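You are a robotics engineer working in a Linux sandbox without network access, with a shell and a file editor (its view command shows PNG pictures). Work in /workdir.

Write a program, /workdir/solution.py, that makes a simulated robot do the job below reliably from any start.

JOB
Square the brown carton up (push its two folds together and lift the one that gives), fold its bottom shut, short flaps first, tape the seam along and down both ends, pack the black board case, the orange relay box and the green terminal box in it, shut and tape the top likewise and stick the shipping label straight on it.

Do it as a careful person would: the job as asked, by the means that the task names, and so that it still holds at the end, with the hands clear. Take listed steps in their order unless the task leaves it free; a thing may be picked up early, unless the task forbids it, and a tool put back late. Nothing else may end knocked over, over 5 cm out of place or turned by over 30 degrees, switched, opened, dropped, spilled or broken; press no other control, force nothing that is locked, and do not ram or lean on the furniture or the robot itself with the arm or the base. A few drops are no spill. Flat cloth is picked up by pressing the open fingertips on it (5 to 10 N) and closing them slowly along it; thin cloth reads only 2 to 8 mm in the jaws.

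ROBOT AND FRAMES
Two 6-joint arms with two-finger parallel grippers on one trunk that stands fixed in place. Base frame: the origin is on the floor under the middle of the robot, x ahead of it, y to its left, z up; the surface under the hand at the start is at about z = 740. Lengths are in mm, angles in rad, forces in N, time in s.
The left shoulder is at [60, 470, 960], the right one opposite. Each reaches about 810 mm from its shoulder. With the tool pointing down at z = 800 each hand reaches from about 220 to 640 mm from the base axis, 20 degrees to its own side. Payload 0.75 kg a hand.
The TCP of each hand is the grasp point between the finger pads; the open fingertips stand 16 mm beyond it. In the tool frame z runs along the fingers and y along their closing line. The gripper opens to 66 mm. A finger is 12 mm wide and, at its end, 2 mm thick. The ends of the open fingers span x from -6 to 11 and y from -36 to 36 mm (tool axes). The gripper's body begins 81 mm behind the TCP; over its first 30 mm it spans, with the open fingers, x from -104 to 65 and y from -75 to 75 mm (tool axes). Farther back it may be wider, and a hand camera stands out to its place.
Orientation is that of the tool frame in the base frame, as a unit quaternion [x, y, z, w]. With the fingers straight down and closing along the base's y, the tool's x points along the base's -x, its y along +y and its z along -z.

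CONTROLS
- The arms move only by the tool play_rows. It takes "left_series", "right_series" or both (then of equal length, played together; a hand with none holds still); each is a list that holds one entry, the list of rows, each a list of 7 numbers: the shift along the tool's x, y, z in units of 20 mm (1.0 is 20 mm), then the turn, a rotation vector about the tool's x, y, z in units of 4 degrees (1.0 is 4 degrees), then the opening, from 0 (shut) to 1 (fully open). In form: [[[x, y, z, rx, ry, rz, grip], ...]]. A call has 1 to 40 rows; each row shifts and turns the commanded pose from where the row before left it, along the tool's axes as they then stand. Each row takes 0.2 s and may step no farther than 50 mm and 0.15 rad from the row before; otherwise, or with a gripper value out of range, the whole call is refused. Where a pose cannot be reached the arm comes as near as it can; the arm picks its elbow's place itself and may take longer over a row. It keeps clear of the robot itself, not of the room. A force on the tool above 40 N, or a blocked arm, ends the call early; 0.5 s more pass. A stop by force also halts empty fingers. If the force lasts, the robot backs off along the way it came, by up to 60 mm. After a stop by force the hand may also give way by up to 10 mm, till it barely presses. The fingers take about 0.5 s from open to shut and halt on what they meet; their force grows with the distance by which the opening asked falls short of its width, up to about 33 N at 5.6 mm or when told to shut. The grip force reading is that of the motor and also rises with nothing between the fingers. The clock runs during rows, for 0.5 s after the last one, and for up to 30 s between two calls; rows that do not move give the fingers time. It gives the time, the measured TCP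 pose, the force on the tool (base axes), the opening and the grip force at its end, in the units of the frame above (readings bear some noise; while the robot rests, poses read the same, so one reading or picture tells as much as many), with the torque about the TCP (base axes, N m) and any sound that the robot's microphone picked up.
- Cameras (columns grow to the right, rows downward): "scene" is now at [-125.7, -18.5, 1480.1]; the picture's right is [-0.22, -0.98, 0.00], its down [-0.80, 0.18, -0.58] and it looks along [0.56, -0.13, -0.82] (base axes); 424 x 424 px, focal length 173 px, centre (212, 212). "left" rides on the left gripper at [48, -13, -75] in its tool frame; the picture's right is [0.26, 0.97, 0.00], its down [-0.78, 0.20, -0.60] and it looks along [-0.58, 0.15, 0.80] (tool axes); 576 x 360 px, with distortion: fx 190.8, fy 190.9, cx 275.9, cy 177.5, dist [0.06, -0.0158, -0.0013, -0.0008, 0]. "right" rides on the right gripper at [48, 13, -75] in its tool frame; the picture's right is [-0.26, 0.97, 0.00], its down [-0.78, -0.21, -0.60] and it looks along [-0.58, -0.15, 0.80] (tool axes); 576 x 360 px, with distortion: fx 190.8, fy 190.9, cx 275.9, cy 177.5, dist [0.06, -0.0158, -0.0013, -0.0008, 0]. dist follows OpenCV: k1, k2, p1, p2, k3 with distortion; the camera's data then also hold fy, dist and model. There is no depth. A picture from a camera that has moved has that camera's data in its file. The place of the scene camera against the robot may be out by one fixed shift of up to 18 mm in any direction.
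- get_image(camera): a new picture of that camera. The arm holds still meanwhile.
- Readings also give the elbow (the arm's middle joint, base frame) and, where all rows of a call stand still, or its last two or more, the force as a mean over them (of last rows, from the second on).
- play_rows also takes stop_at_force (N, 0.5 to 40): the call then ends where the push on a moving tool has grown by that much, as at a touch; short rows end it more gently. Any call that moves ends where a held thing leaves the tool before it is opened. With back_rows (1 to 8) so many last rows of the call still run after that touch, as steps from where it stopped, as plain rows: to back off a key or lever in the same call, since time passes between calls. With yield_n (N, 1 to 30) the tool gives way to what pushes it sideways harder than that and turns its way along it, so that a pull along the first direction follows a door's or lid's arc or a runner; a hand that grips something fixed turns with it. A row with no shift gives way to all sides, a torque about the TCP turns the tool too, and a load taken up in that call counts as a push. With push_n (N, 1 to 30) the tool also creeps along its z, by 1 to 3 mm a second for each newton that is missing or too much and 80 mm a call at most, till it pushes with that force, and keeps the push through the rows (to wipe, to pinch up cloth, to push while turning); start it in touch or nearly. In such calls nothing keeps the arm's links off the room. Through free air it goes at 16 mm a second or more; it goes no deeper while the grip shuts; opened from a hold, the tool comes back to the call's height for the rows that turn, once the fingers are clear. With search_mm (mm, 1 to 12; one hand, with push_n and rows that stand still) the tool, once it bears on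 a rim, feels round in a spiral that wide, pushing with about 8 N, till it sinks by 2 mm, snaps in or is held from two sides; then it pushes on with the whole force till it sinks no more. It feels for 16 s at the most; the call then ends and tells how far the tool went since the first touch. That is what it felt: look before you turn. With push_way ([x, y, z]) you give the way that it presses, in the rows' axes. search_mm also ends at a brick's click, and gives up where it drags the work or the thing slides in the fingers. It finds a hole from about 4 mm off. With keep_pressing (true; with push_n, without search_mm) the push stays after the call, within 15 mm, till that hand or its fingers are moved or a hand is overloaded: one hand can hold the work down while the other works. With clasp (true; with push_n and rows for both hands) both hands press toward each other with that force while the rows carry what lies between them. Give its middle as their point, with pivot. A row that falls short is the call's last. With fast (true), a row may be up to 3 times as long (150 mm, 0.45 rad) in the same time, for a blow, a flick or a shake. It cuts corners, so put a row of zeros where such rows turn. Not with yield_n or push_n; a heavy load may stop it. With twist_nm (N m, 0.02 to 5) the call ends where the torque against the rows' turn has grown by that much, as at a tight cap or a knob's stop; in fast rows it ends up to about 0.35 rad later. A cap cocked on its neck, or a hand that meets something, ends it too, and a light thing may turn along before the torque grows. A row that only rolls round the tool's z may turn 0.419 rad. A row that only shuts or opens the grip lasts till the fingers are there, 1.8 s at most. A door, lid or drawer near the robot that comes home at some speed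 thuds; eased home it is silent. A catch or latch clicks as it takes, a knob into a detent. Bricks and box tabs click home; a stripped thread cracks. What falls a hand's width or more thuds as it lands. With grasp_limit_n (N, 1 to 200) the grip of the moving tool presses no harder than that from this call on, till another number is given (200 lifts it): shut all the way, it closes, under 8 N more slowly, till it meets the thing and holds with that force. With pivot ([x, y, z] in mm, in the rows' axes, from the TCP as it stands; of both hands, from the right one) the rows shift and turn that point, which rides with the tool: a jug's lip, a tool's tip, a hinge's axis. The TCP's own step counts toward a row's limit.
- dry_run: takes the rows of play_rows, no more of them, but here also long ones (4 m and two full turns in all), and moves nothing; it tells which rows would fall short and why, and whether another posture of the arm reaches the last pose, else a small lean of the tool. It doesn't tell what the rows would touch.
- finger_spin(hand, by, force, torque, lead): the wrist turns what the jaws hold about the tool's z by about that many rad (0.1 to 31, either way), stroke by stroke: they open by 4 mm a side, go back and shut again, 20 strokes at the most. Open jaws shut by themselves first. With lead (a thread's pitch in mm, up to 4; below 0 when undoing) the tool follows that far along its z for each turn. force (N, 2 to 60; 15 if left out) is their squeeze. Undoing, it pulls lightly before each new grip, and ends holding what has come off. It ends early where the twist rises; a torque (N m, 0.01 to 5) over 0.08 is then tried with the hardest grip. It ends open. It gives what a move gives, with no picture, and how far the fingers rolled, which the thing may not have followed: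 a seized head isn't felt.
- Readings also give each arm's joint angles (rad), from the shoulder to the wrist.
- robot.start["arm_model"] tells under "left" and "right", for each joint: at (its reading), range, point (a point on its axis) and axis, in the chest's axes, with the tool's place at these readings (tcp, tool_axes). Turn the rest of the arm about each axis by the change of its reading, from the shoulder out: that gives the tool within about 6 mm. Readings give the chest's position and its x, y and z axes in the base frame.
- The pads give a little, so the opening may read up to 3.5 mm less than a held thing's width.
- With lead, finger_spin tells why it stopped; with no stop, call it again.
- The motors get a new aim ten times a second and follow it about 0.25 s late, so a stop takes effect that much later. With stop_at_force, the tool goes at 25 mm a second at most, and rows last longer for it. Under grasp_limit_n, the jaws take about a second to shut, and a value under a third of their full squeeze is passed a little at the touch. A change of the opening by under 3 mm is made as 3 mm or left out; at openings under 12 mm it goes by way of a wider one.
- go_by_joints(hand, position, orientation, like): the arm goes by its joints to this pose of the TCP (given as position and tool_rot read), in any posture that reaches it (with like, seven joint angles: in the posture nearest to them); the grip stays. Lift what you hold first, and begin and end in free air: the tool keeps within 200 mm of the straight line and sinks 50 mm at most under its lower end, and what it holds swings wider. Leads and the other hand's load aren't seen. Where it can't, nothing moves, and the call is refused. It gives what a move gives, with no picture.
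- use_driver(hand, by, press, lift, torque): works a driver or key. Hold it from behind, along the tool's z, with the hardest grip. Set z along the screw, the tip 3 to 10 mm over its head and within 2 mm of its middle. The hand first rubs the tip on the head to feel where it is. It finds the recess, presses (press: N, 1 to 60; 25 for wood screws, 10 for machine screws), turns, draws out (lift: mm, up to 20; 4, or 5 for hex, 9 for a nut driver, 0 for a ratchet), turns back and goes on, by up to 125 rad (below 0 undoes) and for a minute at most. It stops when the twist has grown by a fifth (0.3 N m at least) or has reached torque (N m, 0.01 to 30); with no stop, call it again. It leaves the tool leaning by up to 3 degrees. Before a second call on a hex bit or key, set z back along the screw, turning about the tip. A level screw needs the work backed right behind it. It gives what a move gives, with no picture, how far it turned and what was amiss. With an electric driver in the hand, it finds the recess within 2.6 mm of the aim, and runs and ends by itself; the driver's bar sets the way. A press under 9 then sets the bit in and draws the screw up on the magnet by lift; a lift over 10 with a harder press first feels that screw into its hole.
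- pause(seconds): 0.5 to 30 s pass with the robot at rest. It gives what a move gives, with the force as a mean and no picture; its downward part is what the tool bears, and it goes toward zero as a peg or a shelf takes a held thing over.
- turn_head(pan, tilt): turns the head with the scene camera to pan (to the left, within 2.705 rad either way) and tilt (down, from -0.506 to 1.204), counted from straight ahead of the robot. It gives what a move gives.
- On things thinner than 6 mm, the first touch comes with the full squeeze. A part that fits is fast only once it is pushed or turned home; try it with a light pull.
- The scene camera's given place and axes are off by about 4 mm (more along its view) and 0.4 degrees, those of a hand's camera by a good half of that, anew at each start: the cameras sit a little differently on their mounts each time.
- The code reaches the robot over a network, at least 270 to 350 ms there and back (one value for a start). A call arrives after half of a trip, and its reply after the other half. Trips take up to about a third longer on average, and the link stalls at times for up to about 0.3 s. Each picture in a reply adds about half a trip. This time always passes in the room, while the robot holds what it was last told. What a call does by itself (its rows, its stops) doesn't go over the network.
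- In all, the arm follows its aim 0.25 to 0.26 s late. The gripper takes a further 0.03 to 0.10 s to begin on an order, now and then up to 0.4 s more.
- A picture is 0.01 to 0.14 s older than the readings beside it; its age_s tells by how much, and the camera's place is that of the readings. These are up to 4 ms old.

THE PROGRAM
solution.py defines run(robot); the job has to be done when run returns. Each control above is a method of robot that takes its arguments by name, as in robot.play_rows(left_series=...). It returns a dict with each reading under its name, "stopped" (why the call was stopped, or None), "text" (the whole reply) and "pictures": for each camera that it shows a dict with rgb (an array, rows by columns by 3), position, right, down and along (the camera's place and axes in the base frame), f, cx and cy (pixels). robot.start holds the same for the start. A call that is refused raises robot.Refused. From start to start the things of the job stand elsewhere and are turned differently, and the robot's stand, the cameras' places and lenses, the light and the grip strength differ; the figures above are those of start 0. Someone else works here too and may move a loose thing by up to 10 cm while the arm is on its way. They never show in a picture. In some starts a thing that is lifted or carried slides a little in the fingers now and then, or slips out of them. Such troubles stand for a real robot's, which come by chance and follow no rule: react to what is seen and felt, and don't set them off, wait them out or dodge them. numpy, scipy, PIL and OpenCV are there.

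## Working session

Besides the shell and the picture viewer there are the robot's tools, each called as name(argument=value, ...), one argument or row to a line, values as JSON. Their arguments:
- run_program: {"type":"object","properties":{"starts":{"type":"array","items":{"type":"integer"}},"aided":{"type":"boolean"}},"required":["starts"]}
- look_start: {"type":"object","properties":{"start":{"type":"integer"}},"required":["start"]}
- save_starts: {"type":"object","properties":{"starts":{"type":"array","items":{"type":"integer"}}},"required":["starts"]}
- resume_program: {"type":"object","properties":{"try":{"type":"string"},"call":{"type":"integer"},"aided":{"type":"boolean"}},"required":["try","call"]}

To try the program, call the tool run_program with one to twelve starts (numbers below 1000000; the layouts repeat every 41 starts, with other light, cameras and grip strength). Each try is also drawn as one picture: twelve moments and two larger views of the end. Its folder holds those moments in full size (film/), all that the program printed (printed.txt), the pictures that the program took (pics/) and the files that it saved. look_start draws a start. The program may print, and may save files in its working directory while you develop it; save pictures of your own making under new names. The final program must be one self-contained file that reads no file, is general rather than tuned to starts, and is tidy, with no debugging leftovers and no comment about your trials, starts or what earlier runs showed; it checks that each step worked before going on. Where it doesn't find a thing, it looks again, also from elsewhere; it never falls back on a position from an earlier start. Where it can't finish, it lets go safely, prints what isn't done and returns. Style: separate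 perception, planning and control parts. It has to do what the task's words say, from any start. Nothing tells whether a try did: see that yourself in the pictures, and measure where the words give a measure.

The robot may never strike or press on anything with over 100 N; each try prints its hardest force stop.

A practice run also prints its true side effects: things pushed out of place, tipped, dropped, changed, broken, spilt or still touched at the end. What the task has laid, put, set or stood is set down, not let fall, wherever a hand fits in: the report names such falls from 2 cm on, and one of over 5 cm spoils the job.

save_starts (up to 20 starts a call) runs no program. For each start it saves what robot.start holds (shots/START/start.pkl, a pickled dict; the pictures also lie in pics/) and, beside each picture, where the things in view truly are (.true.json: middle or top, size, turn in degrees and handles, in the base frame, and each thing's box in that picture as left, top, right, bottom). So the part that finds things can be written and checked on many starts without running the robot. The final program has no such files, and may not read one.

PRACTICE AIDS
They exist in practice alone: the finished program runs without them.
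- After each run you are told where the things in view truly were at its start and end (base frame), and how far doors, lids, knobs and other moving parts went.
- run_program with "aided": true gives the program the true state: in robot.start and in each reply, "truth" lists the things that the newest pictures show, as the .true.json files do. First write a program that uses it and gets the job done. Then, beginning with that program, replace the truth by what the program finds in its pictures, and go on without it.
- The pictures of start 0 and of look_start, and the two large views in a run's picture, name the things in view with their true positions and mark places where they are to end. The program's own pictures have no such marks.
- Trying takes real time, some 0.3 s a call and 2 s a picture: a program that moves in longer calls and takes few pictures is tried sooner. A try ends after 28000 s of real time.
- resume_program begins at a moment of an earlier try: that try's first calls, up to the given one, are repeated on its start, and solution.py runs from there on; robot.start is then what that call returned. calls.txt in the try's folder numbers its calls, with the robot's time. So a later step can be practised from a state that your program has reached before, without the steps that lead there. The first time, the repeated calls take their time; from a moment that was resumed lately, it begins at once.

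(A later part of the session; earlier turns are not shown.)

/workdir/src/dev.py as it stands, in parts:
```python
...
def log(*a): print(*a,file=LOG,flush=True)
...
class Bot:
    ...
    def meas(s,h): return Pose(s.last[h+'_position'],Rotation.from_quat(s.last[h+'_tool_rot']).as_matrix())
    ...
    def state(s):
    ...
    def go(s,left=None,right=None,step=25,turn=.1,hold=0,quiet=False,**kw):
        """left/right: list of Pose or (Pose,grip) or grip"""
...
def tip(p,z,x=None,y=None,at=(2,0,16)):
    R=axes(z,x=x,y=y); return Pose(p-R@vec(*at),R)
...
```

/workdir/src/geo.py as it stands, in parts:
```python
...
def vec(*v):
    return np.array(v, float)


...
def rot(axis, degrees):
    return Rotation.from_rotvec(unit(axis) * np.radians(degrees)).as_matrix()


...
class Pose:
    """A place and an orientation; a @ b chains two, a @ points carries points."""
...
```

View /workdir/v/a.png

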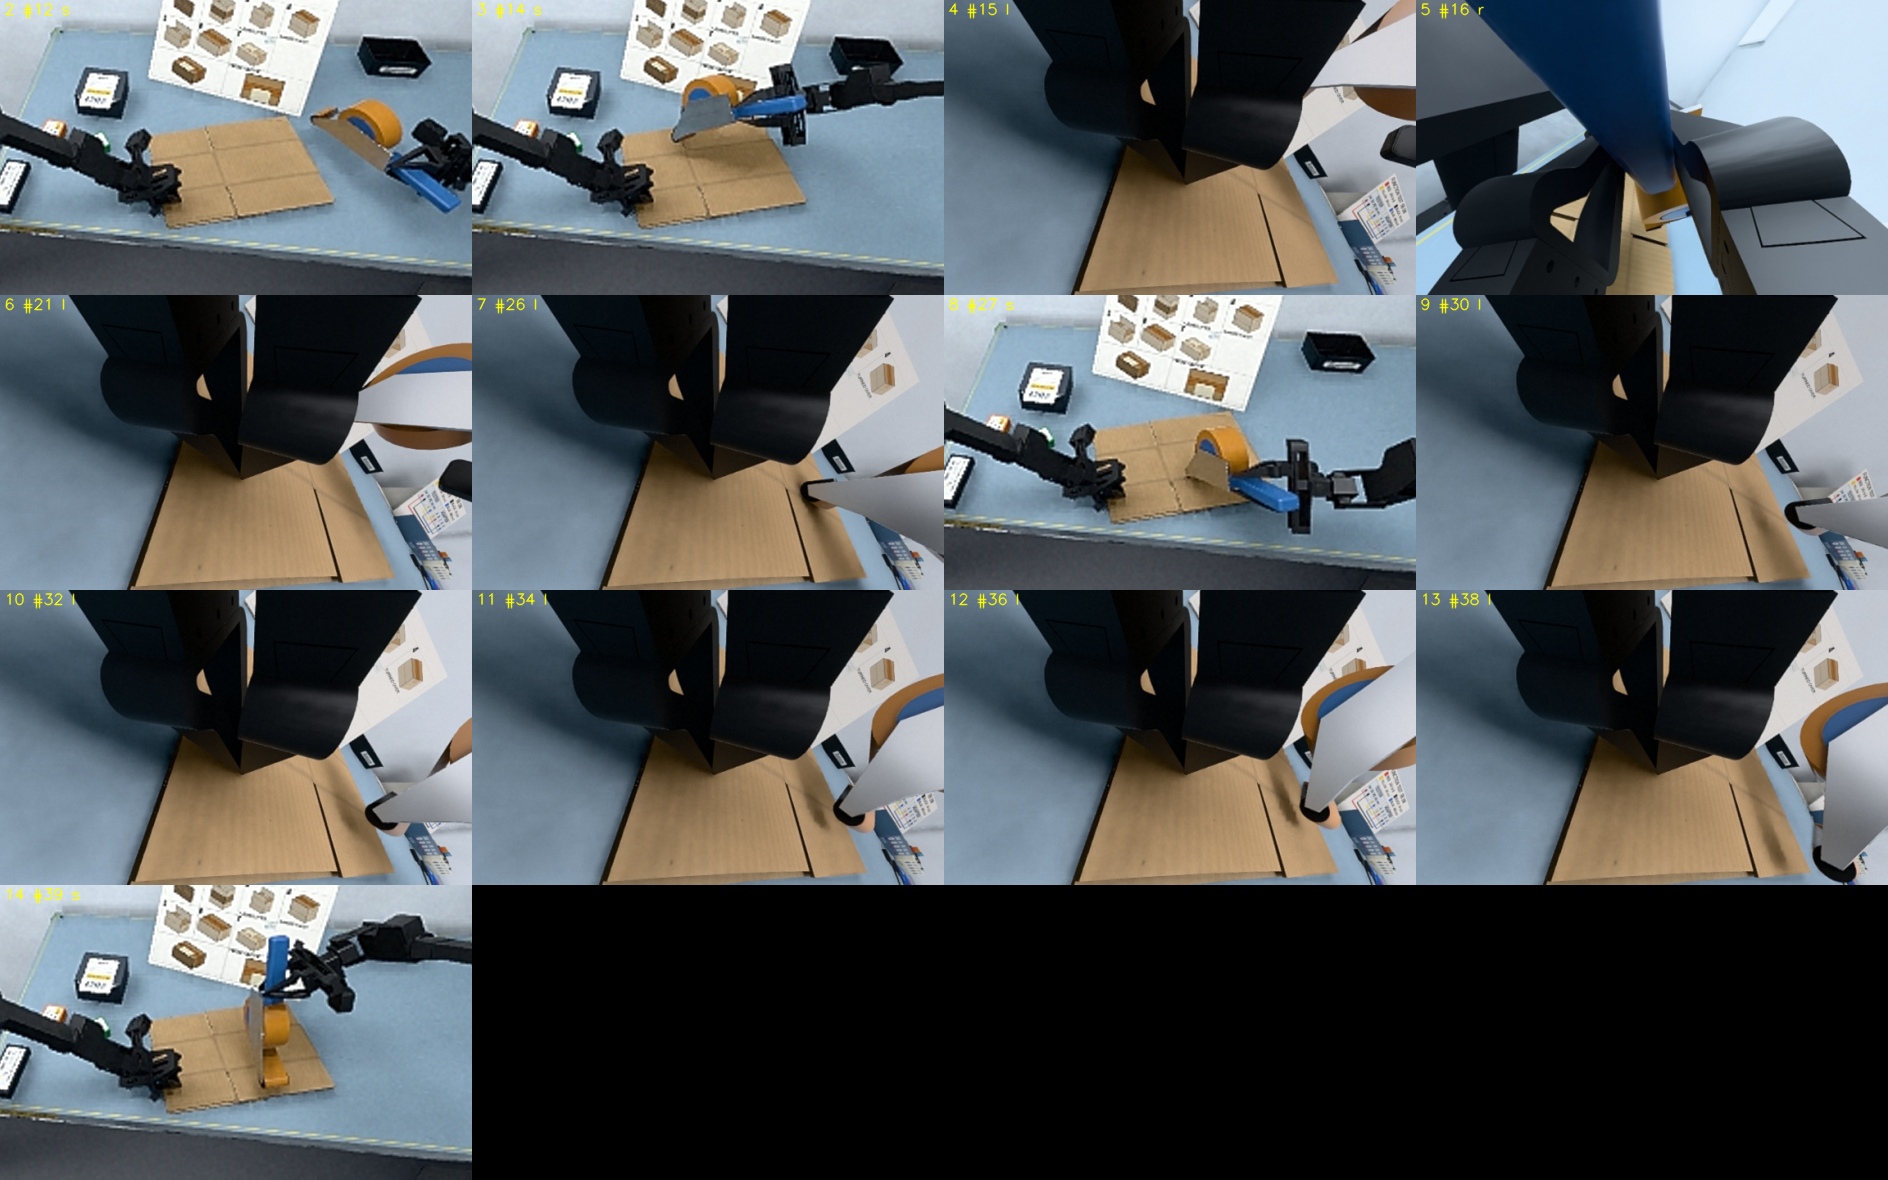

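```bash
cd /workdir; cat > exp/e9.py <<'E'
def run(robot):
    b=Bot(robot)
    def flat():
        t=b.T['brown carton']; return Pose([*t['centre'][:2],740],rot(Z,t['yaw']))
    def L(C,s,z,til=35): v=C.R[:,1]; return tip(C@vec(s,0,z),rot(v,-til)@-Z,x=-v)
    def Rr(C,s,z,til=20): v=C.R[:,1]; return tip(C@vec(s,0,z),rot(v,til)@-Z,x=-v)
    def tz(h): return (b.meas(h)@vec(2,0,16))[2]-740
    C=flat()
    b.go(left=(L(C,-50,60),0),right=(Rr(C,150,60),0),step=40,quiet=True)
    b.go(left=L(C,-50,1),right=Rr(C,150,5),step=10,hold=2,quiet=True)
    D=Pose([335,0,740],rot(Z,-90))
    b.go(left=L(D,-50,1),right=Rr(D,150,5),step=15,hold=2,quiet=True)
    b.go(left=L(D,-50,50),right=Rr(D,150,50),step=20,quiet=True)
    tl,tr=45,40
    C=flat()
    b.go(left=L(C,-125,50,tl),right=Rr(C,278,50,tr),step=30,quiet=True)
    for dz in (0,2,3.5,5,6.5,8):
        C=flat()
        b.go(left=L(C,-122,12,tl),right=Rr(C,272,12,tr),step=15,quiet=True)
        b.go(left=L(C,-122,-3,tl),right=Rr(C,272,-5,tr),step=8,hold=1,quiet=True)
        z0=tz('right'); z=z0+dz+5
        for k in range(3):
            b.go(right=Rr(C,268-2*k,z,tr),left=L(C,-108,-3,tl),step=8,hold=1,quiet=True); e=tz('right')-z0-dz
            if abs(e)<.5: break
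            z-=e*1.2
        b.go(right=Rr(C,256,z,tr),step=4,hold=1,quiet=True); log('dz',dz,'z0 %.1f got %.1f left z %.1f'%(z0,tz('right')-z0,tz('left')))
        b.go(right=Rr(C,240,z+2,tr),left=L(C,-100,0,tl),step=6,quiet=True)
        for d in (26,40):
            b.go(right=Rr(C,260-d,z+50,tr),left=L(C,-110+d*.6,0,tl),step=10,hold=2)
            if b.T['brown carton left wall']['now']>5: break
        b.go(right=Rr(C,250,z+6,tr),left=L(C,-106,0,tl),step=10,quiet=True)
        b.go(right=Rr(C,280,z+6,tr),left=L(C,-125,6,tl),step=10,hold=1,quiet=True); log(b.state())
E
./mk exp/e9.py
```

```text
19:20:20
```

run_program(
  starts=[7,48],
  aided=true,
)

```text
start 7: the program ran to its end; ended at 106 s after 64 calls; force stops 9, the hardest at 42 N; side effects: sp gun is still touched; picture: runs/013_start7/film.png
truly, at the start (base frame, mm): brown carton middle [399.0, -81.0, 742.0], turned -76.0 degrees; black board case middle [317.0, 337.0, 753.0], turned 176.0 degrees; brown carton inside top [358.0, -91.0, 818.0], turned -76.0 degrees; orange relay box middle [457.0, 278.0, 757.0], turned -7.0 degrees; green terminal box middle [439.0, 171.0, 755.0], turned 124.0 degrees; shipping label middle [572.0, 174.0, 815.0], turned -93.0 degrees; label feeder middle [598.0, 173.0, 777.0], turned -93.0 degrees; brown carton left bottom flap middle [310.0, -67.0, 748.0], turned to 0.0 degrees (shut 90.0, open 0.0); brown carton front bottom flap middle [315.0, -102.0, 742.0], turned to 0.0 degrees (shut 90.0, open 0.0); brown carton left wall middle [390.0, -47.0, 748.0], turned to 2.0 degrees (shut 90.0, open 0.0); brown carton back bottom flap middle [351.0, -247.0, 751.0], turned to 0.0 degrees (shut 90.0, open 0.0); brown carton left top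 flap middle [470.0, -27.0, 748.0], turned to 0.0 degrees (shut 90.0, open 0.0); brown carton back wall middle [435.0, -227.0, 751.0], turned to 178.0 degrees (shut 90.0, open 0.0); brown carton front top flap middle [483.0, -60.0, 742.0], turned to 0.0 degrees (shut 90.0, open 0.0); brown carton back top flap middle [519.0, -206.0, 751.0], turned to 0.0 degrees (shut 90.0, open 0.0)
truly, at the end (base frame, mm): brown carton middle [371.0, 13.0, 742.0], turned -86.0 degrees; black board case middle [317.0, 337.0, 753.0], turned 176.0 degrees; brown carton inside top [329.0, 10.0, 818.0], turned -86.0 degrees; orange relay box middle [457.0, 278.0, 757.0], turned -7.0 degrees; green terminal box middle [439.0, 171.0, 755.0], turned 124.0 degrees; shipping label middle [572.0, 174.0, 815.0], turned -93.0 degrees; brown carton left wall middle [369.0, 48.0, 753.0], turned to 5.9 degrees (shut 90.0, open 0.0); brown carton right wall middle [383.0, -172.0, 749.0], turned to 5.9 degrees (shut 90.0, open 0.0); brown carton left bottom flap middle [286.0, 43.0, 753.0], turned to 0.0 degrees (shut 90.0, open 0.0); brown carton right bottom flap middle [300.0, -177.0, 749.0], turned to -0.0 degrees (shut 90.0, open 0.0); brown carton left top flap middle [451.0, 53.0, 753.0], turned to 0.0 degrees (shut 90.0, open 0.0); brown carton back wall middle [380.0, -136.0, 761.0], turned to 174.1 degrees (shut 90.0, open 0.0); brown carton front bottom flap middle [285.0, 7.0, 742.0], turned to 0.1 degrees (shut 90.0, open 0.0); brown carton back bottom flap middle [294.0, -142.0, 761.0], turned to 0.0 degrees (shut 90.0, open 0.0); blue tape gun middle [423.0, -431.0, 769.0], turned 3.0 degrees; brown carton front top flap middle [457.0, 18.0, 742.0], turned to 0.1 degrees (shut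 90.0, open 0.0)
truly, parts that move: brown carton left bottom flap turns from 90 (shut) to 0 (open) degrees: 0 at the start, 0 to 0 on the way, 0 at the end; brown carton front bottom flap turns from 90 (shut) to 0 (open) degrees: 0 at the start, 0 to 0.1 on the way, 0.1 at the end; brown carton left wall turns from 90 (shut) to 0 (open) degrees: 2 at the start, 2 to 22.3 on the way, 5.9 at the end; brown carton back bottom flap turns from 90 (shut) to 0 (open) degrees: 0 at the start, 0 to 0 on the way, 0 at the end; brown carton left top flap turns from 90 (shut) to 0 (open) degrees: 0 at the start, 0 to 0 on the way, 0 at the end; brown carton back wall turns from 90 (shut) to 0 (open) degrees: 178 at the start, 157.7 to 178 on the way, 174.1 at the end; brown carton front top flap turns from 90 (shut) to 0 (open) degrees: 0 at the start, 0 to 0.1 on the way, 0.1 at the end; brown carton back top flap turns from 90 (shut) to 0 (open) degrees: 0 at the start, 0 to 0 on the way, 0 at the end

start 48: the program ran to its end; ended at 105 s after 63 calls; force stops 6, the hardest at 41 N; side effects: none; picture: runs/013_start48/film.png
truly, at the start (base frame, mm): brown carton middle [399.0, -81.0, 742.0], turned -76.0 degrees; black board case middle [317.0, 337.0, 753.0], turned 176.0 degrees; brown carton inside top [358.0, -91.0, 818.0], turned -76.0 degrees; orange relay box middle [457.0, 278.0, 757.0], turned -7.0 degrees; green terminal box middle [439.0, 171.0, 755.0], turned 124.0 degrees; shipping label middle [572.0, 174.0, 815.0], turned -93.0 degrees; brown carton left bottom flap middle [310.0, -67.0, 748.0], turned to 0.0 degrees (shut 90.0, open 0.0); brown carton front bottom flap middle [315.0, -102.0, 742.0], turned to 0.0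 degrees (shut 90.0, open 0.0); brown carton left wall middle [390.0, -47.0, 748.0], turned to 2.0 degrees (shut 90.0, open 0.0); label feeder middle [598.0, 173.0, 777.0], turned -93.0 degrees; brown carton left top flap middle [470.0, -27.0, 748.0], turned to 0.0 degrees (shut 90.0, open 0.0); brown carton back bottom flap middle [351.0, -247.0, 751.0], turned to 0.0 degrees (shut 90.0, open 0.0); brown carton front top flap middle [483.0, -60.0, 742.0], turned to 0.0 degrees (shut 90.0, open 0.0); brown carton back wall middle [435.0, -227.0, 751.0], turned to 178.0 degrees (shut 90.0, open 0.0); brown carton back top flap middle [519.0, -206.0, 751.0], turned to 0.0 degrees (shut 90.0, open 0.0)
truly, at the end (base frame, mm): brown carton middle [376.0, 7.0, 742.0], turned -89.0 degrees; black board case middle [317.0, 337.0, 753.0], turned 176.0 degrees; brown carton inside top [334.0, 7.0, 818.0], turned -89.0 degrees; orange relay box middle [457.0, 278.0, 757.0], turned -7.0 degrees; green terminal box middle [439.0, 171.0, 755.0], turned 124.0 degrees; shipping label middle [572.0, 174.0, 815.0], turned -93.0 degrees; brown carton left wall middle [376.0, 43.0, 752.0], turned to 4.8 degrees (shut 90.0, open 0.0); brown carton right wall middle [379.0, -178.0, 748.0], turned to 4.8 degrees (shut 90.0, open 0.0); brown carton left bottom flap middle [293.0, 41.0, 752.0], turned to 0.0 degrees (shut 90.0, open 0.0); brown carton left top flap middle [458.0, 44.0, 752.0], turned to 0.0 degrees (shut 90.0, open 0.0); brown carton right bottom flap middle [296.0, -179.0, 748.0], turned to -0.0 degrees (shut 90.0, open 0.0); brown carton back wall middle [378.0, -142.0, 758.0], turned to 175.2 degrees (shut 90.0, open 0.0); blue tape gun middle [416.0, -430.0, 769.0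], turned 6.0 degrees; brown carton front bottom flap middle [290.0, 6.0, 742.0], turned to 0.1 degrees (shut 90.0, open 0.0); brown carton front top flap middle [462.0, 8.0, 742.0], turned to 0.1 degrees (shut 90.0, open 0.0); brown carton back bottom flap middle [292.0, -144.0, 758.0], turned to 0.0 degrees (shut 90.0, open 0.0)
truly, parts that move: brown carton left bottom flap turns from 90 (shut) to 0 (open) degrees: 0 at the start, 0 to 0 on the way, 0 at the end; brown carton front bottom flap turns from 90 (shut) to 0 (open) degrees: 0 at the start, 0 to 0.1 on the way, 0.1 at the end; brown carton left wall turns from 90 (shut) to 0 (open) degrees: 2 at the start, 2 to 20.2 on the way, 4.8 at the end; brown carton left top flap turns from 90 (shut) to 0 (open) degrees: 0 at the start, 0 to 0 on the way, 0 at the end; brown carton back bottom flap turns from 90 (shut) to 0 (open) degrees: 0 at the start, 0 to 0 on the way, 0 at the end; brown carton front top flap turns from 90 (shut) to 0 (open) degrees: 0 at the start, 0 to 0.1 on the way, 0.1 at the end; brown carton back wall turns from 90 (shut) to 0 (open) degrees: 178 at the start, 159.8 to 178 on the way, 175.2 at the end; brown carton back top flap turns from 90 (shut) to 0 (open) degrees: 0 at the start, 0 to 0 on the way, 0 at the end
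```

```bash
cd /workdir; cat runs/013*/log.txt | cut -c1-200; ./lg | cut -c1-200
```

```text
#8 L(349 119 758) e(6 6 10)1 F(3 -1 2) R(352 -282 757) e(-4 3 -3)2 F(-5 -0 4)  LW=2.0 |carton [345, -7, 742] y-88 t0 |gun [416, -430, 769] y6 t0 stopped in row 3 (left hand): the force on the tool pas
dz 0 z0 2.8 got 1.2 left z 4.0
#13 L(357 115 755) e(13 17 3)3 F(-10 20 20) R(365 -270 796) e(10 -19 -9)3 F(6 -9 -9)  LW=2.0 |carton [355, -4, 755] y-88 t6 
#14 L(359 112 755) e(15 22 4)3 F(-0 3 4) R(368 -274 796) e(13 -37 -10)4 F(-1 -1 0)  LW=2.0 |carton [358, -7, 755] y-88 t6 stopped in row 3 (left hand): the force on the tool passed its limit a
 LW=2.0 |carton [350, -2, 742] y-89 t0
#19 L(351 130 756) e(1 12 8)1 F(2 -1 -2) R(354 -281 756) e(-3 -1 -5)1 F(0 0 3)  LW=2.0 stopped in row 3 (left hand): the force on the tool passed its limit a
dz 2 z0 2.7 got 0.4 left z 4.6
#22 L(362 121 756) e(12 17 4)2 F(-10 22 19) R(362 -264 802) e(6 -18 -10)3 F(2 -11 -6)  LW=2.0 |carton [361, 2, 755] y-89 t7 
#23 L(364 120 756) e(13 25 5)2 F(0 0 2) R(364 -265 801) e(8 -33 -11)3 F(3 -0 -4)  LW=5.3 |carton [363, 0, 753] y-89 t6 stopped in row 3 (left hand): the force on the tool passed its limit a
 LW=2.0 |carton [360, 2, 742] y-90 t0
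dz 3.5 z0 2.8 got 4.6 left z 4.4
#31 L(374 125 755) e(12 17 4)2 F(-10 21 18) R(367 -262 805) e(5 -20 -9)2 F(1 -12 -7)  LW=2.0 |carton [367, 6, 755] y-89 t7 
#32 L(376 123 755) e(14 24 4)2 F(-10 21 21) R(371 -258 806) e(9 -30 -7)3 F(-2 -15 2)  LW=19.0 |carton [369, 3, 742] y-89 t0 stopped in row 3 (left hand): the force on the tool passed its limit a
 LW=3.4 |carton [366, 4, 742] y-90 t0
dz 5 z0 2.6 got 5.8 left z 4.3
#41 L(378 124 756) e(10 15 4)2 F(-8 16 14) R(369 -258 807) e(1 -18 -9)2 F(2 -6 -7)  LW=16.6 |carton [372, 4, 745] y-89 t2 
 LW=2.9 |carton [370, 5, 742] y-89 t0
dz 6.5 z0 2.7 got 8.6 left z 4.4
#51 L(380 125 755) e(10 14 4)2 F(-7 15 15) R(377 -257 808) e(1 -18 -9)2 F(3 -6 -8)  LW=18.0 |carton [374, 4, 743] y-90 t1 
 LW=3.8 |carton [373, 6, 742] y-89 t0
#56 L(375 135 756) e(2 9 8)1 F(0 -1 1) R(376 -277 760) e(-4 -5 -8)1 F(-2 -0 4)  LW=3.8 stopped in row 4 (left hand): the force on the tool passed its limit a
dz 8 z0 2.6 got 10.1 left z 4.3
#61 L(384 126 756) e(11 14 4)2 F(-7 14 14) R(382 -254 809) e(3 -16 -12)2 F(-0 -8 -6)  LW=20.2 |carton [377, 6, 742] y-90 t0 
 LW=4.8 |carton [376, 7, 742] y-89 t0
#8 L(347 122 756) e(4 8 7)1 F(0 -2 0) R(348 -284 757) e(-2 1 -3)1 F(1 -0 2)  LW=2.0 |carton [343, -6, 742] y-89 t0 |gun [416, -430, 769] y6 t0 stopped in row 3 (left hand): the force on the tool passe
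dz 0 z0 2.7 got 0.7 left z 4.0
#12 L(353 117 755) e(10 18 4)2 F(-12 24 23) R(355 -268 798) e(6 -18 -10)3 F(4 -10 -8)  LW=2.0 |carton [349, -2, 754] y-88 t7 
#13 L(354 117 756) e(11 26 4)2 F(1 -1 2) R(356 -269 798) e(7 -33 -10)3 F(1 -0 -0)  LW=2.1 |carton [351, -3, 754] y-88 t6 stopped in row 2 (left hand): the force on the tool passed its limit a
 LW=2.0 |carton [347, -1, 742] y-88 t0
#18 L(346 131 755) e(1 12 7)1 F(-2 -1 -1) R(358 -282 757) e(-1 -3 -5)1 F(-1 0 3)  LW=2.0 stopped in row 3 (left hand): the force on the tool passed its limit a
dz 2 z0 2.8 got 1.1 left z 4.2
#21 L(357 121 756) e(12 16 4)2 F(-13 24 21) R(364 -264 802) e(7 -19 -11)3 F(4 -11 -7)  LW=2.0 |carton [357, 2, 755] y-88 t7 
#22 L(360 117 756) e(14 21 4)2 F(-7 16 17) R(367 -267 801) e(10 -36 -11)3 F(4 -1 -1)  LW=10.6 |carton [360, -2, 748] y-88 t3 stopped in row 3 (left hand): the force on the tool passed its limit a
 LW=2.9 |carton [352, 5, 742] y-88 t0
#27 L(350 139 756) e(0 15 7)1 F(3 -4 -2) R(361 -275 756) e(-3 -2 -7)1 F(0 1 2)  LW=2.9 stopped in row 4 (left hand): the force on the tool passed its limit a
#28 L(353 136 755) e(3 12 7)1 F(-2 0 1) R(361 -272 761) e(-3 -1 -5)1 F(1 -0 2)  LW=2.9 stopped in row 4 (left hand): the force on the tool passed its limit a
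dz 3.5 z0 2.5 got 4.7 left z 4.5
#32 L(363 125 756) e(13 15 5)2 F(-7 17 14) R(368 -256 800) e(6 -17 -9)2 F(4 -9 -7)  LW=18.4 |carton [359, 5, 742] y-88 t0 
 LW=4.1 |carton [356, 7, 742] y-88 t0
#37 L(358 135 756) e(4 9 8)1 F(1 -1 -0) R(364 -273 758) e(-4 -2 -7)1 F(-5 -0 4)  LW=4.1 stopped in row 4 (left hand): the force on the tool passed its limit a
dz 5 z0 2.7 got 7.6 left z 4.2
#42 L(366 127 756) e(12 15 4)2 F(-9 18 18) R(372 -254 803) e(5 -17 -9)2 F(3 -7 -7)  LW=19.8 |carton [363, 7, 742] y-88 t0 
 LW=4.9 |carton [361, 9, 742] y-87 t0
#47 L(359 139 756) e(2 11 8)1 F(0 -1 0) R(377 -273 758) e(-0 -4 -8)1 F(-1 1 4)  LW=4.9 stopped in row 4 (left hand): the force on the tool passed its limit a
dz 6.5 z0 2.6 got 8.5 left z 3.9
#52 L(369 129 756) e(12 14 4)2 F(-9 17 17) R(378 -250 809) e(2 -15 -12)2 F(1 -5 -8)  LW=22.3 |carton [368, 9, 742] y-87 t0 
 LW=5.4 |carton [366, 11, 742] y-87 t0
#57 L(362 142 755) e(1 12 7)1 F(1 -1 -0) R(382 -269 756) e(-0 -2 -12)1 F(-0 0 2)  LW=5.4 |gun [422, -430, 769] y3 t0 stopped in row 3 (left hand): the force on the tool passed its limit a
dz 8 z0 2.9 got 5.5 left z 4.3
#62 L(373 132 756) e(11 15 4)2 F(-10 18 16) R(385 -247 801) e(4 -14 -8)2 F(6 -6 -7)  LW=20.9 |carton [373, 12, 742] y-87 t0 
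 LW=5.9 |carton [371, 13, 742] y-86 t0 |gun [423, -431, 769] y3 t0
19:21:59
runs/013_start7
#8 L(347 122 756) e(4 8 7)1 F(0 -2 0) R(348 -284 757) e(-2 1 -3)1 F(1 -0 2)  LW=2.0 |carton [343, -6, 742] y-89 t0 |gun [416, -430, 769] y6 t0 stopped in row 3 (left hand): the force on the tool passe
dz 0 z0 2.7 got 0.7 left z 4.0
#12 L(353 117 755) e(10 18 4)2 F(-12 24 23) R(355 -268 798) e(6 -18 -10)3 F(4 -10 -8)  LW=2.0 |carton [349, -2, 754] y-88 t7 
#13 L(354 117 756) e(11 26 4)2 F(1 -1 2) R(356 -269 798) e(7 -33 -10)3 F(1 -0 -0)  LW=2.1 |carton [351, -3, 754] y-88 t6 stopped in row 2 (left hand): the force on the tool passed its limit a
 LW=2.0 |carton [347, -1, 742] y-88 t0
#18 L(346 131 755) e(1 12 7)1 F(-2 -1 -1) R(358 -282 757) e(-1 -3 -5)1 F(-1 0 3)  LW=2.0 stopped in row 3 (left hand): the force on the tool passed its limit a
dz 2 z0 2.8 got 1.1 left z 4.2
#21 L(357 121 756) e(12 16 4)2 F(-13 24 21) R(364 -264 802) e(7 -19 -11)3 F(4 -11 -7)  LW=2.0 |carton [357, 2, 755] y-88 t7 
#22 L(360 117 756) e(14 21 4)2 F(-7 16 17) R(367 -267 801) e(10 -36 -11)3 F(4 -1 -1)  LW=10.6 |carton [360, -2, 748] y-88 t3 stopped in row 3 (left hand): the force on the tool passed its limit a
 LW=2.9 |carton [352, 5, 742] y-88 t0
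#27 L(350 139 756) e(0 15 7)1 F(3 -4 -2) R(361 -275 756) e(-3 -2 -7)1 F(0 1 2)  LW=2.9 stopped in row 4 (left hand): the force on the tool passed its limit a
#28 L(353 136 755) e(3 12 7)1 F(-2 0 1) R(361 -272 761) e(-3 -1 -5)1 F(1 -0 2)  LW=2.9 stopped in row 4 (left hand): the force on the tool passed its limit a
dz 3.5 z0 2.5 got 4.7 left z 4.5
#32 L(363 125 756) e(13 15 5)2 F(-7 17 14) R(368 -256 800) e(6 -17 -9)2 F(4 -9 -7)  LW=18.4 |carton [359, 5, 742] y-88 t0 
 LW=4.1 |carton [356, 7, 742] y-88 t0
#37 L(358 135 756) e(4 9 8)1 F(1 -1 -0) R(364 -273 758) e(-4 -2 -7)1 F(-5 -0 4)  LW=4.1 stopped in row 4 (left hand): the force on the tool passed its limit a
dz 5 z0 2.7 got 7.6 left z 4.2
#42 L(366 127 756) e(12 15 4)2 F(-9 18 18) R(372 -254 803) e(5 -17 -9)2 F(3 -7 -7)  LW=19.8 |carton [363, 7, 742] y-88 t0 
 LW=4.9 |carton [361, 9, 742] y-87 t0
#47 L(359 139 756) e(2 11 8)1 F(0 -1 0) R(377 -273 758) e(-0 -4 -8)1 F(-1 1 4)  LW=4.9 stopped in row 4 (left hand): the force on the tool passed its limit a
dz 6.5 z0 2.6 got 8.5 left z 3.9
#52 L(369 129 756) e(12 14 4)2 F(-9 17 17) R(378 -250 809) e(2 -15 -12)2 F(1 -5 -8)  LW=22.3 |carton [368, 9, 742] y-87 t0 
 LW=5.4 |carton [366, 11, 742] y-87 t0
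#57 L(362 142 755) e(1 12 7)1 F(1 -1 -0) R(382 -269 756) e(-0 -2 -12)1 F(-0 0 2)  LW=5.4 |gun [422, -430, 769] y3 t0 stopped in row 3 (left hand): the force on the tool passed its limit a
dz 8 z0 2.9 got 5.5 left z 4.3
#62 L(373 132 756) e(11 15 4)2 F(-10 18 16) R(385 -247 801) e(4 -14 -8)2 F(6 -6 -7)  LW=20.9 |carton [373, 12, 742] y-87 t0 
 LW=5.9 |carton [371, 13, 742] y-86 t0 |gun [423, -431, 769] y3 t0
```

```bash
cd /workdir; ls; ls runs; cat src/geo.py; cat src/dev.py; cat mk lg
```

```text
__pycache__
exp
lg
mk
pics
runs
shots
solution.py
src
start0
v
002_start1
004_start0
005_start3
006_start5
007_start7
008_start7
009_start7
010_start7
011_start7
012_start7
013_start48
013_start7
import numpy as np
import cv2
from scipy.spatial.transform import Rotation

# ---------------------------------------------------------------- geometry
X, Y, Z = np.eye(3)
HANDS = ("left", "right")


def vec(*v):
    return np.array(v, float)


def unit(v):
    v = np.asarray(v, float)
    return v / np.linalg.norm(v)


def rot(axis, degrees):
    return Rotation.from_rotvec(unit(axis) * np.radians(degrees)).as_matrix()


def rotvec(R):
    return Rotation.from_matrix(R).as_rotvec()


def from_rotvec(v):
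    return Rotation.from_rotvec(v).as_matrix()


def axes(z, x=None, y=None):
    """Right-handed axes with the given z, and x (or y) as near as can be to the one given."""
    z = unit(z)
    if x is not None:
        x = unit(x - z * (x @ z))
        y = np.cross(z, x)
    else:
        y = unit(y - z * (y @ z))
        x = np.cross(y, z)
    return np.column_stack([x, y, z])


class Pose:
    """A place and an orientation; a @ b chains two, a @ points carries points."""

    def __init__(self, p=(0, 0, 0), R=np.eye(3)):
        self.p, self.R = np.array(p, float), np.array(R, float)

    def __matmul__(self, other):
        if isinstance(other, Pose):
            return Pose(self.p + self.R @ other.p, self.R @ other.R)
        return np.asarray(other, float) @ self.R.T + self.p

    def inv(self):
        return Pose(-self.R.T @ self.p, self.R.T)

    def shifted(self, d):
        return Pose(self.p + d, self.R)

    def backed(self, mm):
        return Pose(self.p - mm * self.R[:, 2], self.R)

    def turned(self, R, about):
        return Pose(about + R @ (self.p - about), R @ self.R)

    def toward(self, other, t):
        return Pose(self.p + t * (other.p - self.p), self.R @ from_rotvec(t * rotvec(self.R.T @ other.R)))

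    def gap(self, other):
        """Distance (mm) and angle (degrees) to another pose."""
        return np.linalg.norm(other.p - self.p), np.degrees(np.linalg.norm(rotvec(self.R.T @ other.R)))


def wrap(degrees, period=360):
    return (degrees + period / 2) % period - period / 2


# ---------------------------------------------------------------- arm kinematics
SHOULDER = {"left": vec(60, 470, 960), "right": vec(60, -470, 960)}
SENSE = {"left": -1, "right": 1}
ELBOW_OFFSET, UPPER_ARM, FOREARM, HAND_LENGTH = 59.55, 300.0, 300.0, 199.7
JOINT_LOW = vec(-3.054, -1.815, 0.035, -3.054, -1.833, -3.054)
JOINT_HIGH = vec(3.054, 1.222, 3.107, 3.054, 2.199, 3.054)


def _rz(a):
    c, s = np.cos(a), np.sin(a)
    return np.array([[c, -s, 0], [s, c, 0], [0, 0, 1]])


def _ry(a):
    c, s = np.cos(a), np.sin(a)
    return np.array([[c, 0, s], [0, 1, 0], [-s, 0, c]])


def arm_chain(hand, q):
    """Elbow, wrist and tool pose at the six joint angles q."""
    s = SENSE[hand]
    R = _rz(s * q[0]) @ _ry(q[1])
    elbow = SHOULDER[hand] + R @ vec(ELBOW_OFFSET, 0, UPPER_ARM)
    R = R @ _ry(q[2])
    wrist = elbow + FOREARM * R[:, 2]
    R = R @ _rz(s * q[3]) @ _ry(q[4]) @ _rz(s * q[5])
    return elbow, wrist, Pose(wrist + HAND_LENGTH * R[:, 2], R)


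def solve_arm(hand, pose, near=None):
    """Elbow-up joint angles for a tool pose, the wrist as near as can be to `near`; None if too far."""
    s = SENSE[hand]
    w = pose.p - HAND_LENGTH * pose.R[:, 2] - SHOULDER[hand]
    upper, bend = np.hypot(ELBOW_OFFSET, UPPER_ARM), np.arctan2(ELBOW_OFFSET, UPPER_ARM)
    c = (w @ w - upper ** 2 - FOREARM ** 2) / (2 * upper * FOREARM)
    if abs(c) > 1:
        return None
    knee = np.arccos(c)
    swing = np.arctan2(w[1], w[0])
    lift = np.arctan2(np.hypot(w[0], w[1]), w[2]) - np.arctan2(FOREARM * np.sin(knee), upper + FOREARM * c)
    M = (_rz(swing) @ _ry(lift + knee)).T @ pose.R
    a, b, g = np.arctan2(M[1, 2], M[0, 2]), np.arccos(np.clip(M[2, 2], -1, 1)), np.arctan2(M[2, 1], -M[2, 0])
    near = vec(0, 0, 0, 0, 1, 0) if near is None else near
    options = []
    for wrist in ((a, b, g), (a + np.pi, -b, g + np.pi)):
        q = vec(s * swing, lift - bend, knee + bend, s * wrist[0], wrist[1], s * wrist[2])
        q[[3, 5]] = near[[3, 5]] + wrap(q[[3, 5]] - near[[3, 5]], 2 * np.pi)
        options.append(q)
    return min(options, key=lambda q: np.abs(q - near)[3:].sum())


def joint_room(q):
    """How far (rad) the nearest joint is from its end, or the elbow from being stretched."""
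    if q is None:
        return -1.0
    return min((q - JOINT_LOW).min(), (JOINT_HIGH - q).min(), q[2] - 0.3)
import json, pickle, os, time
np.set_printoptions(precision=1,suppress=True,linewidth=200)
LOG=open('log.txt','w')
def log(*a): print(*a,file=LOG,flush=True)
CAMP={'left':vec(48,-13,-75),'right':vec(48,13,-75)}
def _o(M):
    u,s,vt=np.linalg.svd(M); return u@vt
CAMR={'left':_o(np.column_stack([vec(.26,.97,0),vec(-.78,.2,-.6),vec(-.58,.15,.8)])),'right':_o(np.column_stack([vec(-.26,.97,0),vec(-.78,-.21,-.6),vec(-.58,-.15,.8)]))}
def look_pose(h,eye,target,down):
    return Pose(eye,axes(np.asarray(target,float)-eye,y=down))@Pose(CAMP[h],CAMR[h]).inv()
class Bot:
    def __init__(s,robot):
        s.r=robot; s.last=robot.start; s.T={}; s.n=0; s.rec=[]; s.said={}
        s.cmd={h:s.meas(h) for h in HANDS}
        s.grip={h:min(1,s.last[h+'_finger_gap']/66) for h in HANDS}
        s.note(robot.start)
    def note(s,r):
        for t in r.get('truth') or []: s.T[t['name']]=t
        s.seen={t['name'] for t in r.get('truth') or []}
    def meas(s,h): return Pose(s.last[h+'_position'],Rotation.from_quat(s.last[h+'_tool_rot']).as_matrix())
    def q(s,h): return np.delete(np.array(s.last[h+'_joint angles']),2)
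    def state(s):
        o=''
        for n in sorted(s.seen):
            t=s.T[n]
            if 'now' in t and n!='brown carton back wall' and (abs(t['now'])>3 or n=='brown carton left wall'): o+=' '+''.join(w[0] for w in n.split()[2:]).upper().rstrip('F')+('=%.1f' if 'wall' in n else '=%.0f')%t['now']
        for n in ('brown carton','blue tape gun'):
            if n in s.seen:
                t=s.T[n]; d=' |%s %s y%d t%s'%(n.split()[-1],[int(x) for x in t['centre']],t['yaw'],t.get('tilt'))
                if s.said.get(n)!=d: o+=d
                s.said[n]=d
        return o
    def call(s,name,**kw):
        s.n+=1; r=getattr(s.r,name)(**kw); s.note(r)
        if 'left_position' in r: s.last=r
        return r
    def go(s,left=None,right=None,step=25,turn=.1,hold=0,quiet=False,**kw):
        """left/right: list of Pose or (Pose,grip) or grip"""
        W={h:(t if isinstance(t,list) else [t]) for h,t in (('left',left),('right',right)) if t is not None}
        m=max(len(w) for w in W.values()); rows={h:[] for h in W}
        qs={h:s.q(h) for h in W}; room={h:9 for h in W}; trace={h:[] for h in W}
        for i in range(m):
            T={};n=1
            for h,w in W.items():
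                t=w[min(i,len(w)-1)]
                if isinstance(t,Pose): t=(t,s.grip[h])
                elif not isinstance(t,tuple): t=(s.cmd[h],t)
                T[h]=t; d,a=s.cmd[h].gap(t[0]); n=max(n,int(np.ceil(d/step-1e-6)),int(np.ceil(np.radians(a)/turn-1e-6)))
            for h,(t,g) in T.items():
                a=s.cmd[h]; prev=a
                for k in range(1,n+1):
                    c=a.toward(t,k/n); d=prev.inv()@c; prev=c
                    rows[h].append([float(x) for x in (*(d.p/20),*(rotvec(d.R)/np.radians(4)),g)]); trace[h].append(c)
                    q=solve_arm(h,c,qs[h]); room[h]=min(room[h],joint_room(q))
                    if q is not None: qs[h]=q
                s.cmd[h]=t; s.grip[h]=g
        for h in W: rows[h]+=[[0,0,0,0,0,0,float(s.grip[h])]]*hold
        for i in range(0,len(rows[h]),40):
            r=s.call('play_rows',**{h+'_series':[rows[h][i:i+40]] for h in rows},**kw)
            if r['stopped']: break
        extra=[l for l in r['text'].split('\n') if not l.startswith(('time_s','left_','right_','chest','head','left joints','right joints','stops so far','stopped in'))]
        o='#%d'%s.n
        for h in W:
            m=s.meas(h); I=lambda v:'('+' '.join('%.0f'%x for x in v)+')'
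            o+=' %s%s e%s%.0f F%s'%(h[0].upper(),I(m.p),I(m.p-s.cmd[h].p),m.gap(s.cmd[h])[1],I(r[h+'_wrist_force']))+(' g%.1f'%r[h+'_finger_gap'] if 0.3<r[h+'_finger_gap']<65 else '')+(' ROOM %.2f q%s'%(room[h],np.round(s.q(h),2).tolist()) if room[h]<.05 else '')
            if r['stopped'] or any('short' in l for l in extra) or 'push_n' in kw: s.cmd[h]=m
        if not quiet or extra or r['stopped']: log(o,s.state(),*[e[:200] for e in extra],(r['stopped'] or '')[:70])
        return r
    def joints(s,h,pose,near=None):
        q=solve_arm(h,pose,near); log('joints',h,np.round(q,2).tolist())
        r=s.call('go_by_joints',hand=h,position=pose.p.tolist(),orientation=Rotation.from_matrix(pose.R).as_quat().tolist(),like=np.insert(q,2,0).tolist())
        s.cmd[h]=pose; log('#%d'%s.n,h[0],'at',s.meas(h).p,'err',s.meas(h).p-pose.p,r['stopped'])
    def pic(s,c,tag=''):
        r=s.call('get_image',camera=c); p=r['pictures'][c]
        s.rec.append(dict(n=s.n,cam=c,tag=tag,pic=p,truth=r.get('truth'),last={k:v for k,v in s.last.items() if k not in ('pictures','truth','text')}))
        pickle.dump(s.rec,open('rec.pkl','wb')); log('#%d pic'%s.n,c,tag,s.state())
        return p

def tip(p,z,x=None,y=None,at=(2,0,16)):
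    R=axes(z,x=x,y=y); return Pose(p-R@vec(*at),R)
def gun_true(b,guess):
    from scipy.optimize import least_squares
    t=b.T['blue tape gun']; c=vec(*t['centre']); h=vec(*t['handles'][0])-c
    def f(w):
        R=from_rotvec(w)@guess
        return np.r_[R@vec(-93.7,-16.4,0)-h,(np.degrees(np.arccos(np.clip(R[2,2],-1,1)))-t['tilt'])*1.5,w*.3]
    return Pose(c,from_rotvec(least_squares(f,np.zeros(3)).x)@guess)
#!/bin/bash
cd /workdir; cat src/geo.py src/dev.py "$@" > solution.py; python3 -m py_compile solution.py; date +%T
#!/bin/bash
cd /workdir; date +%T; d=$(ls -d runs/* | sort -t/ -k2 -n | tail -1); echo $d; cat $d/log.txt
```

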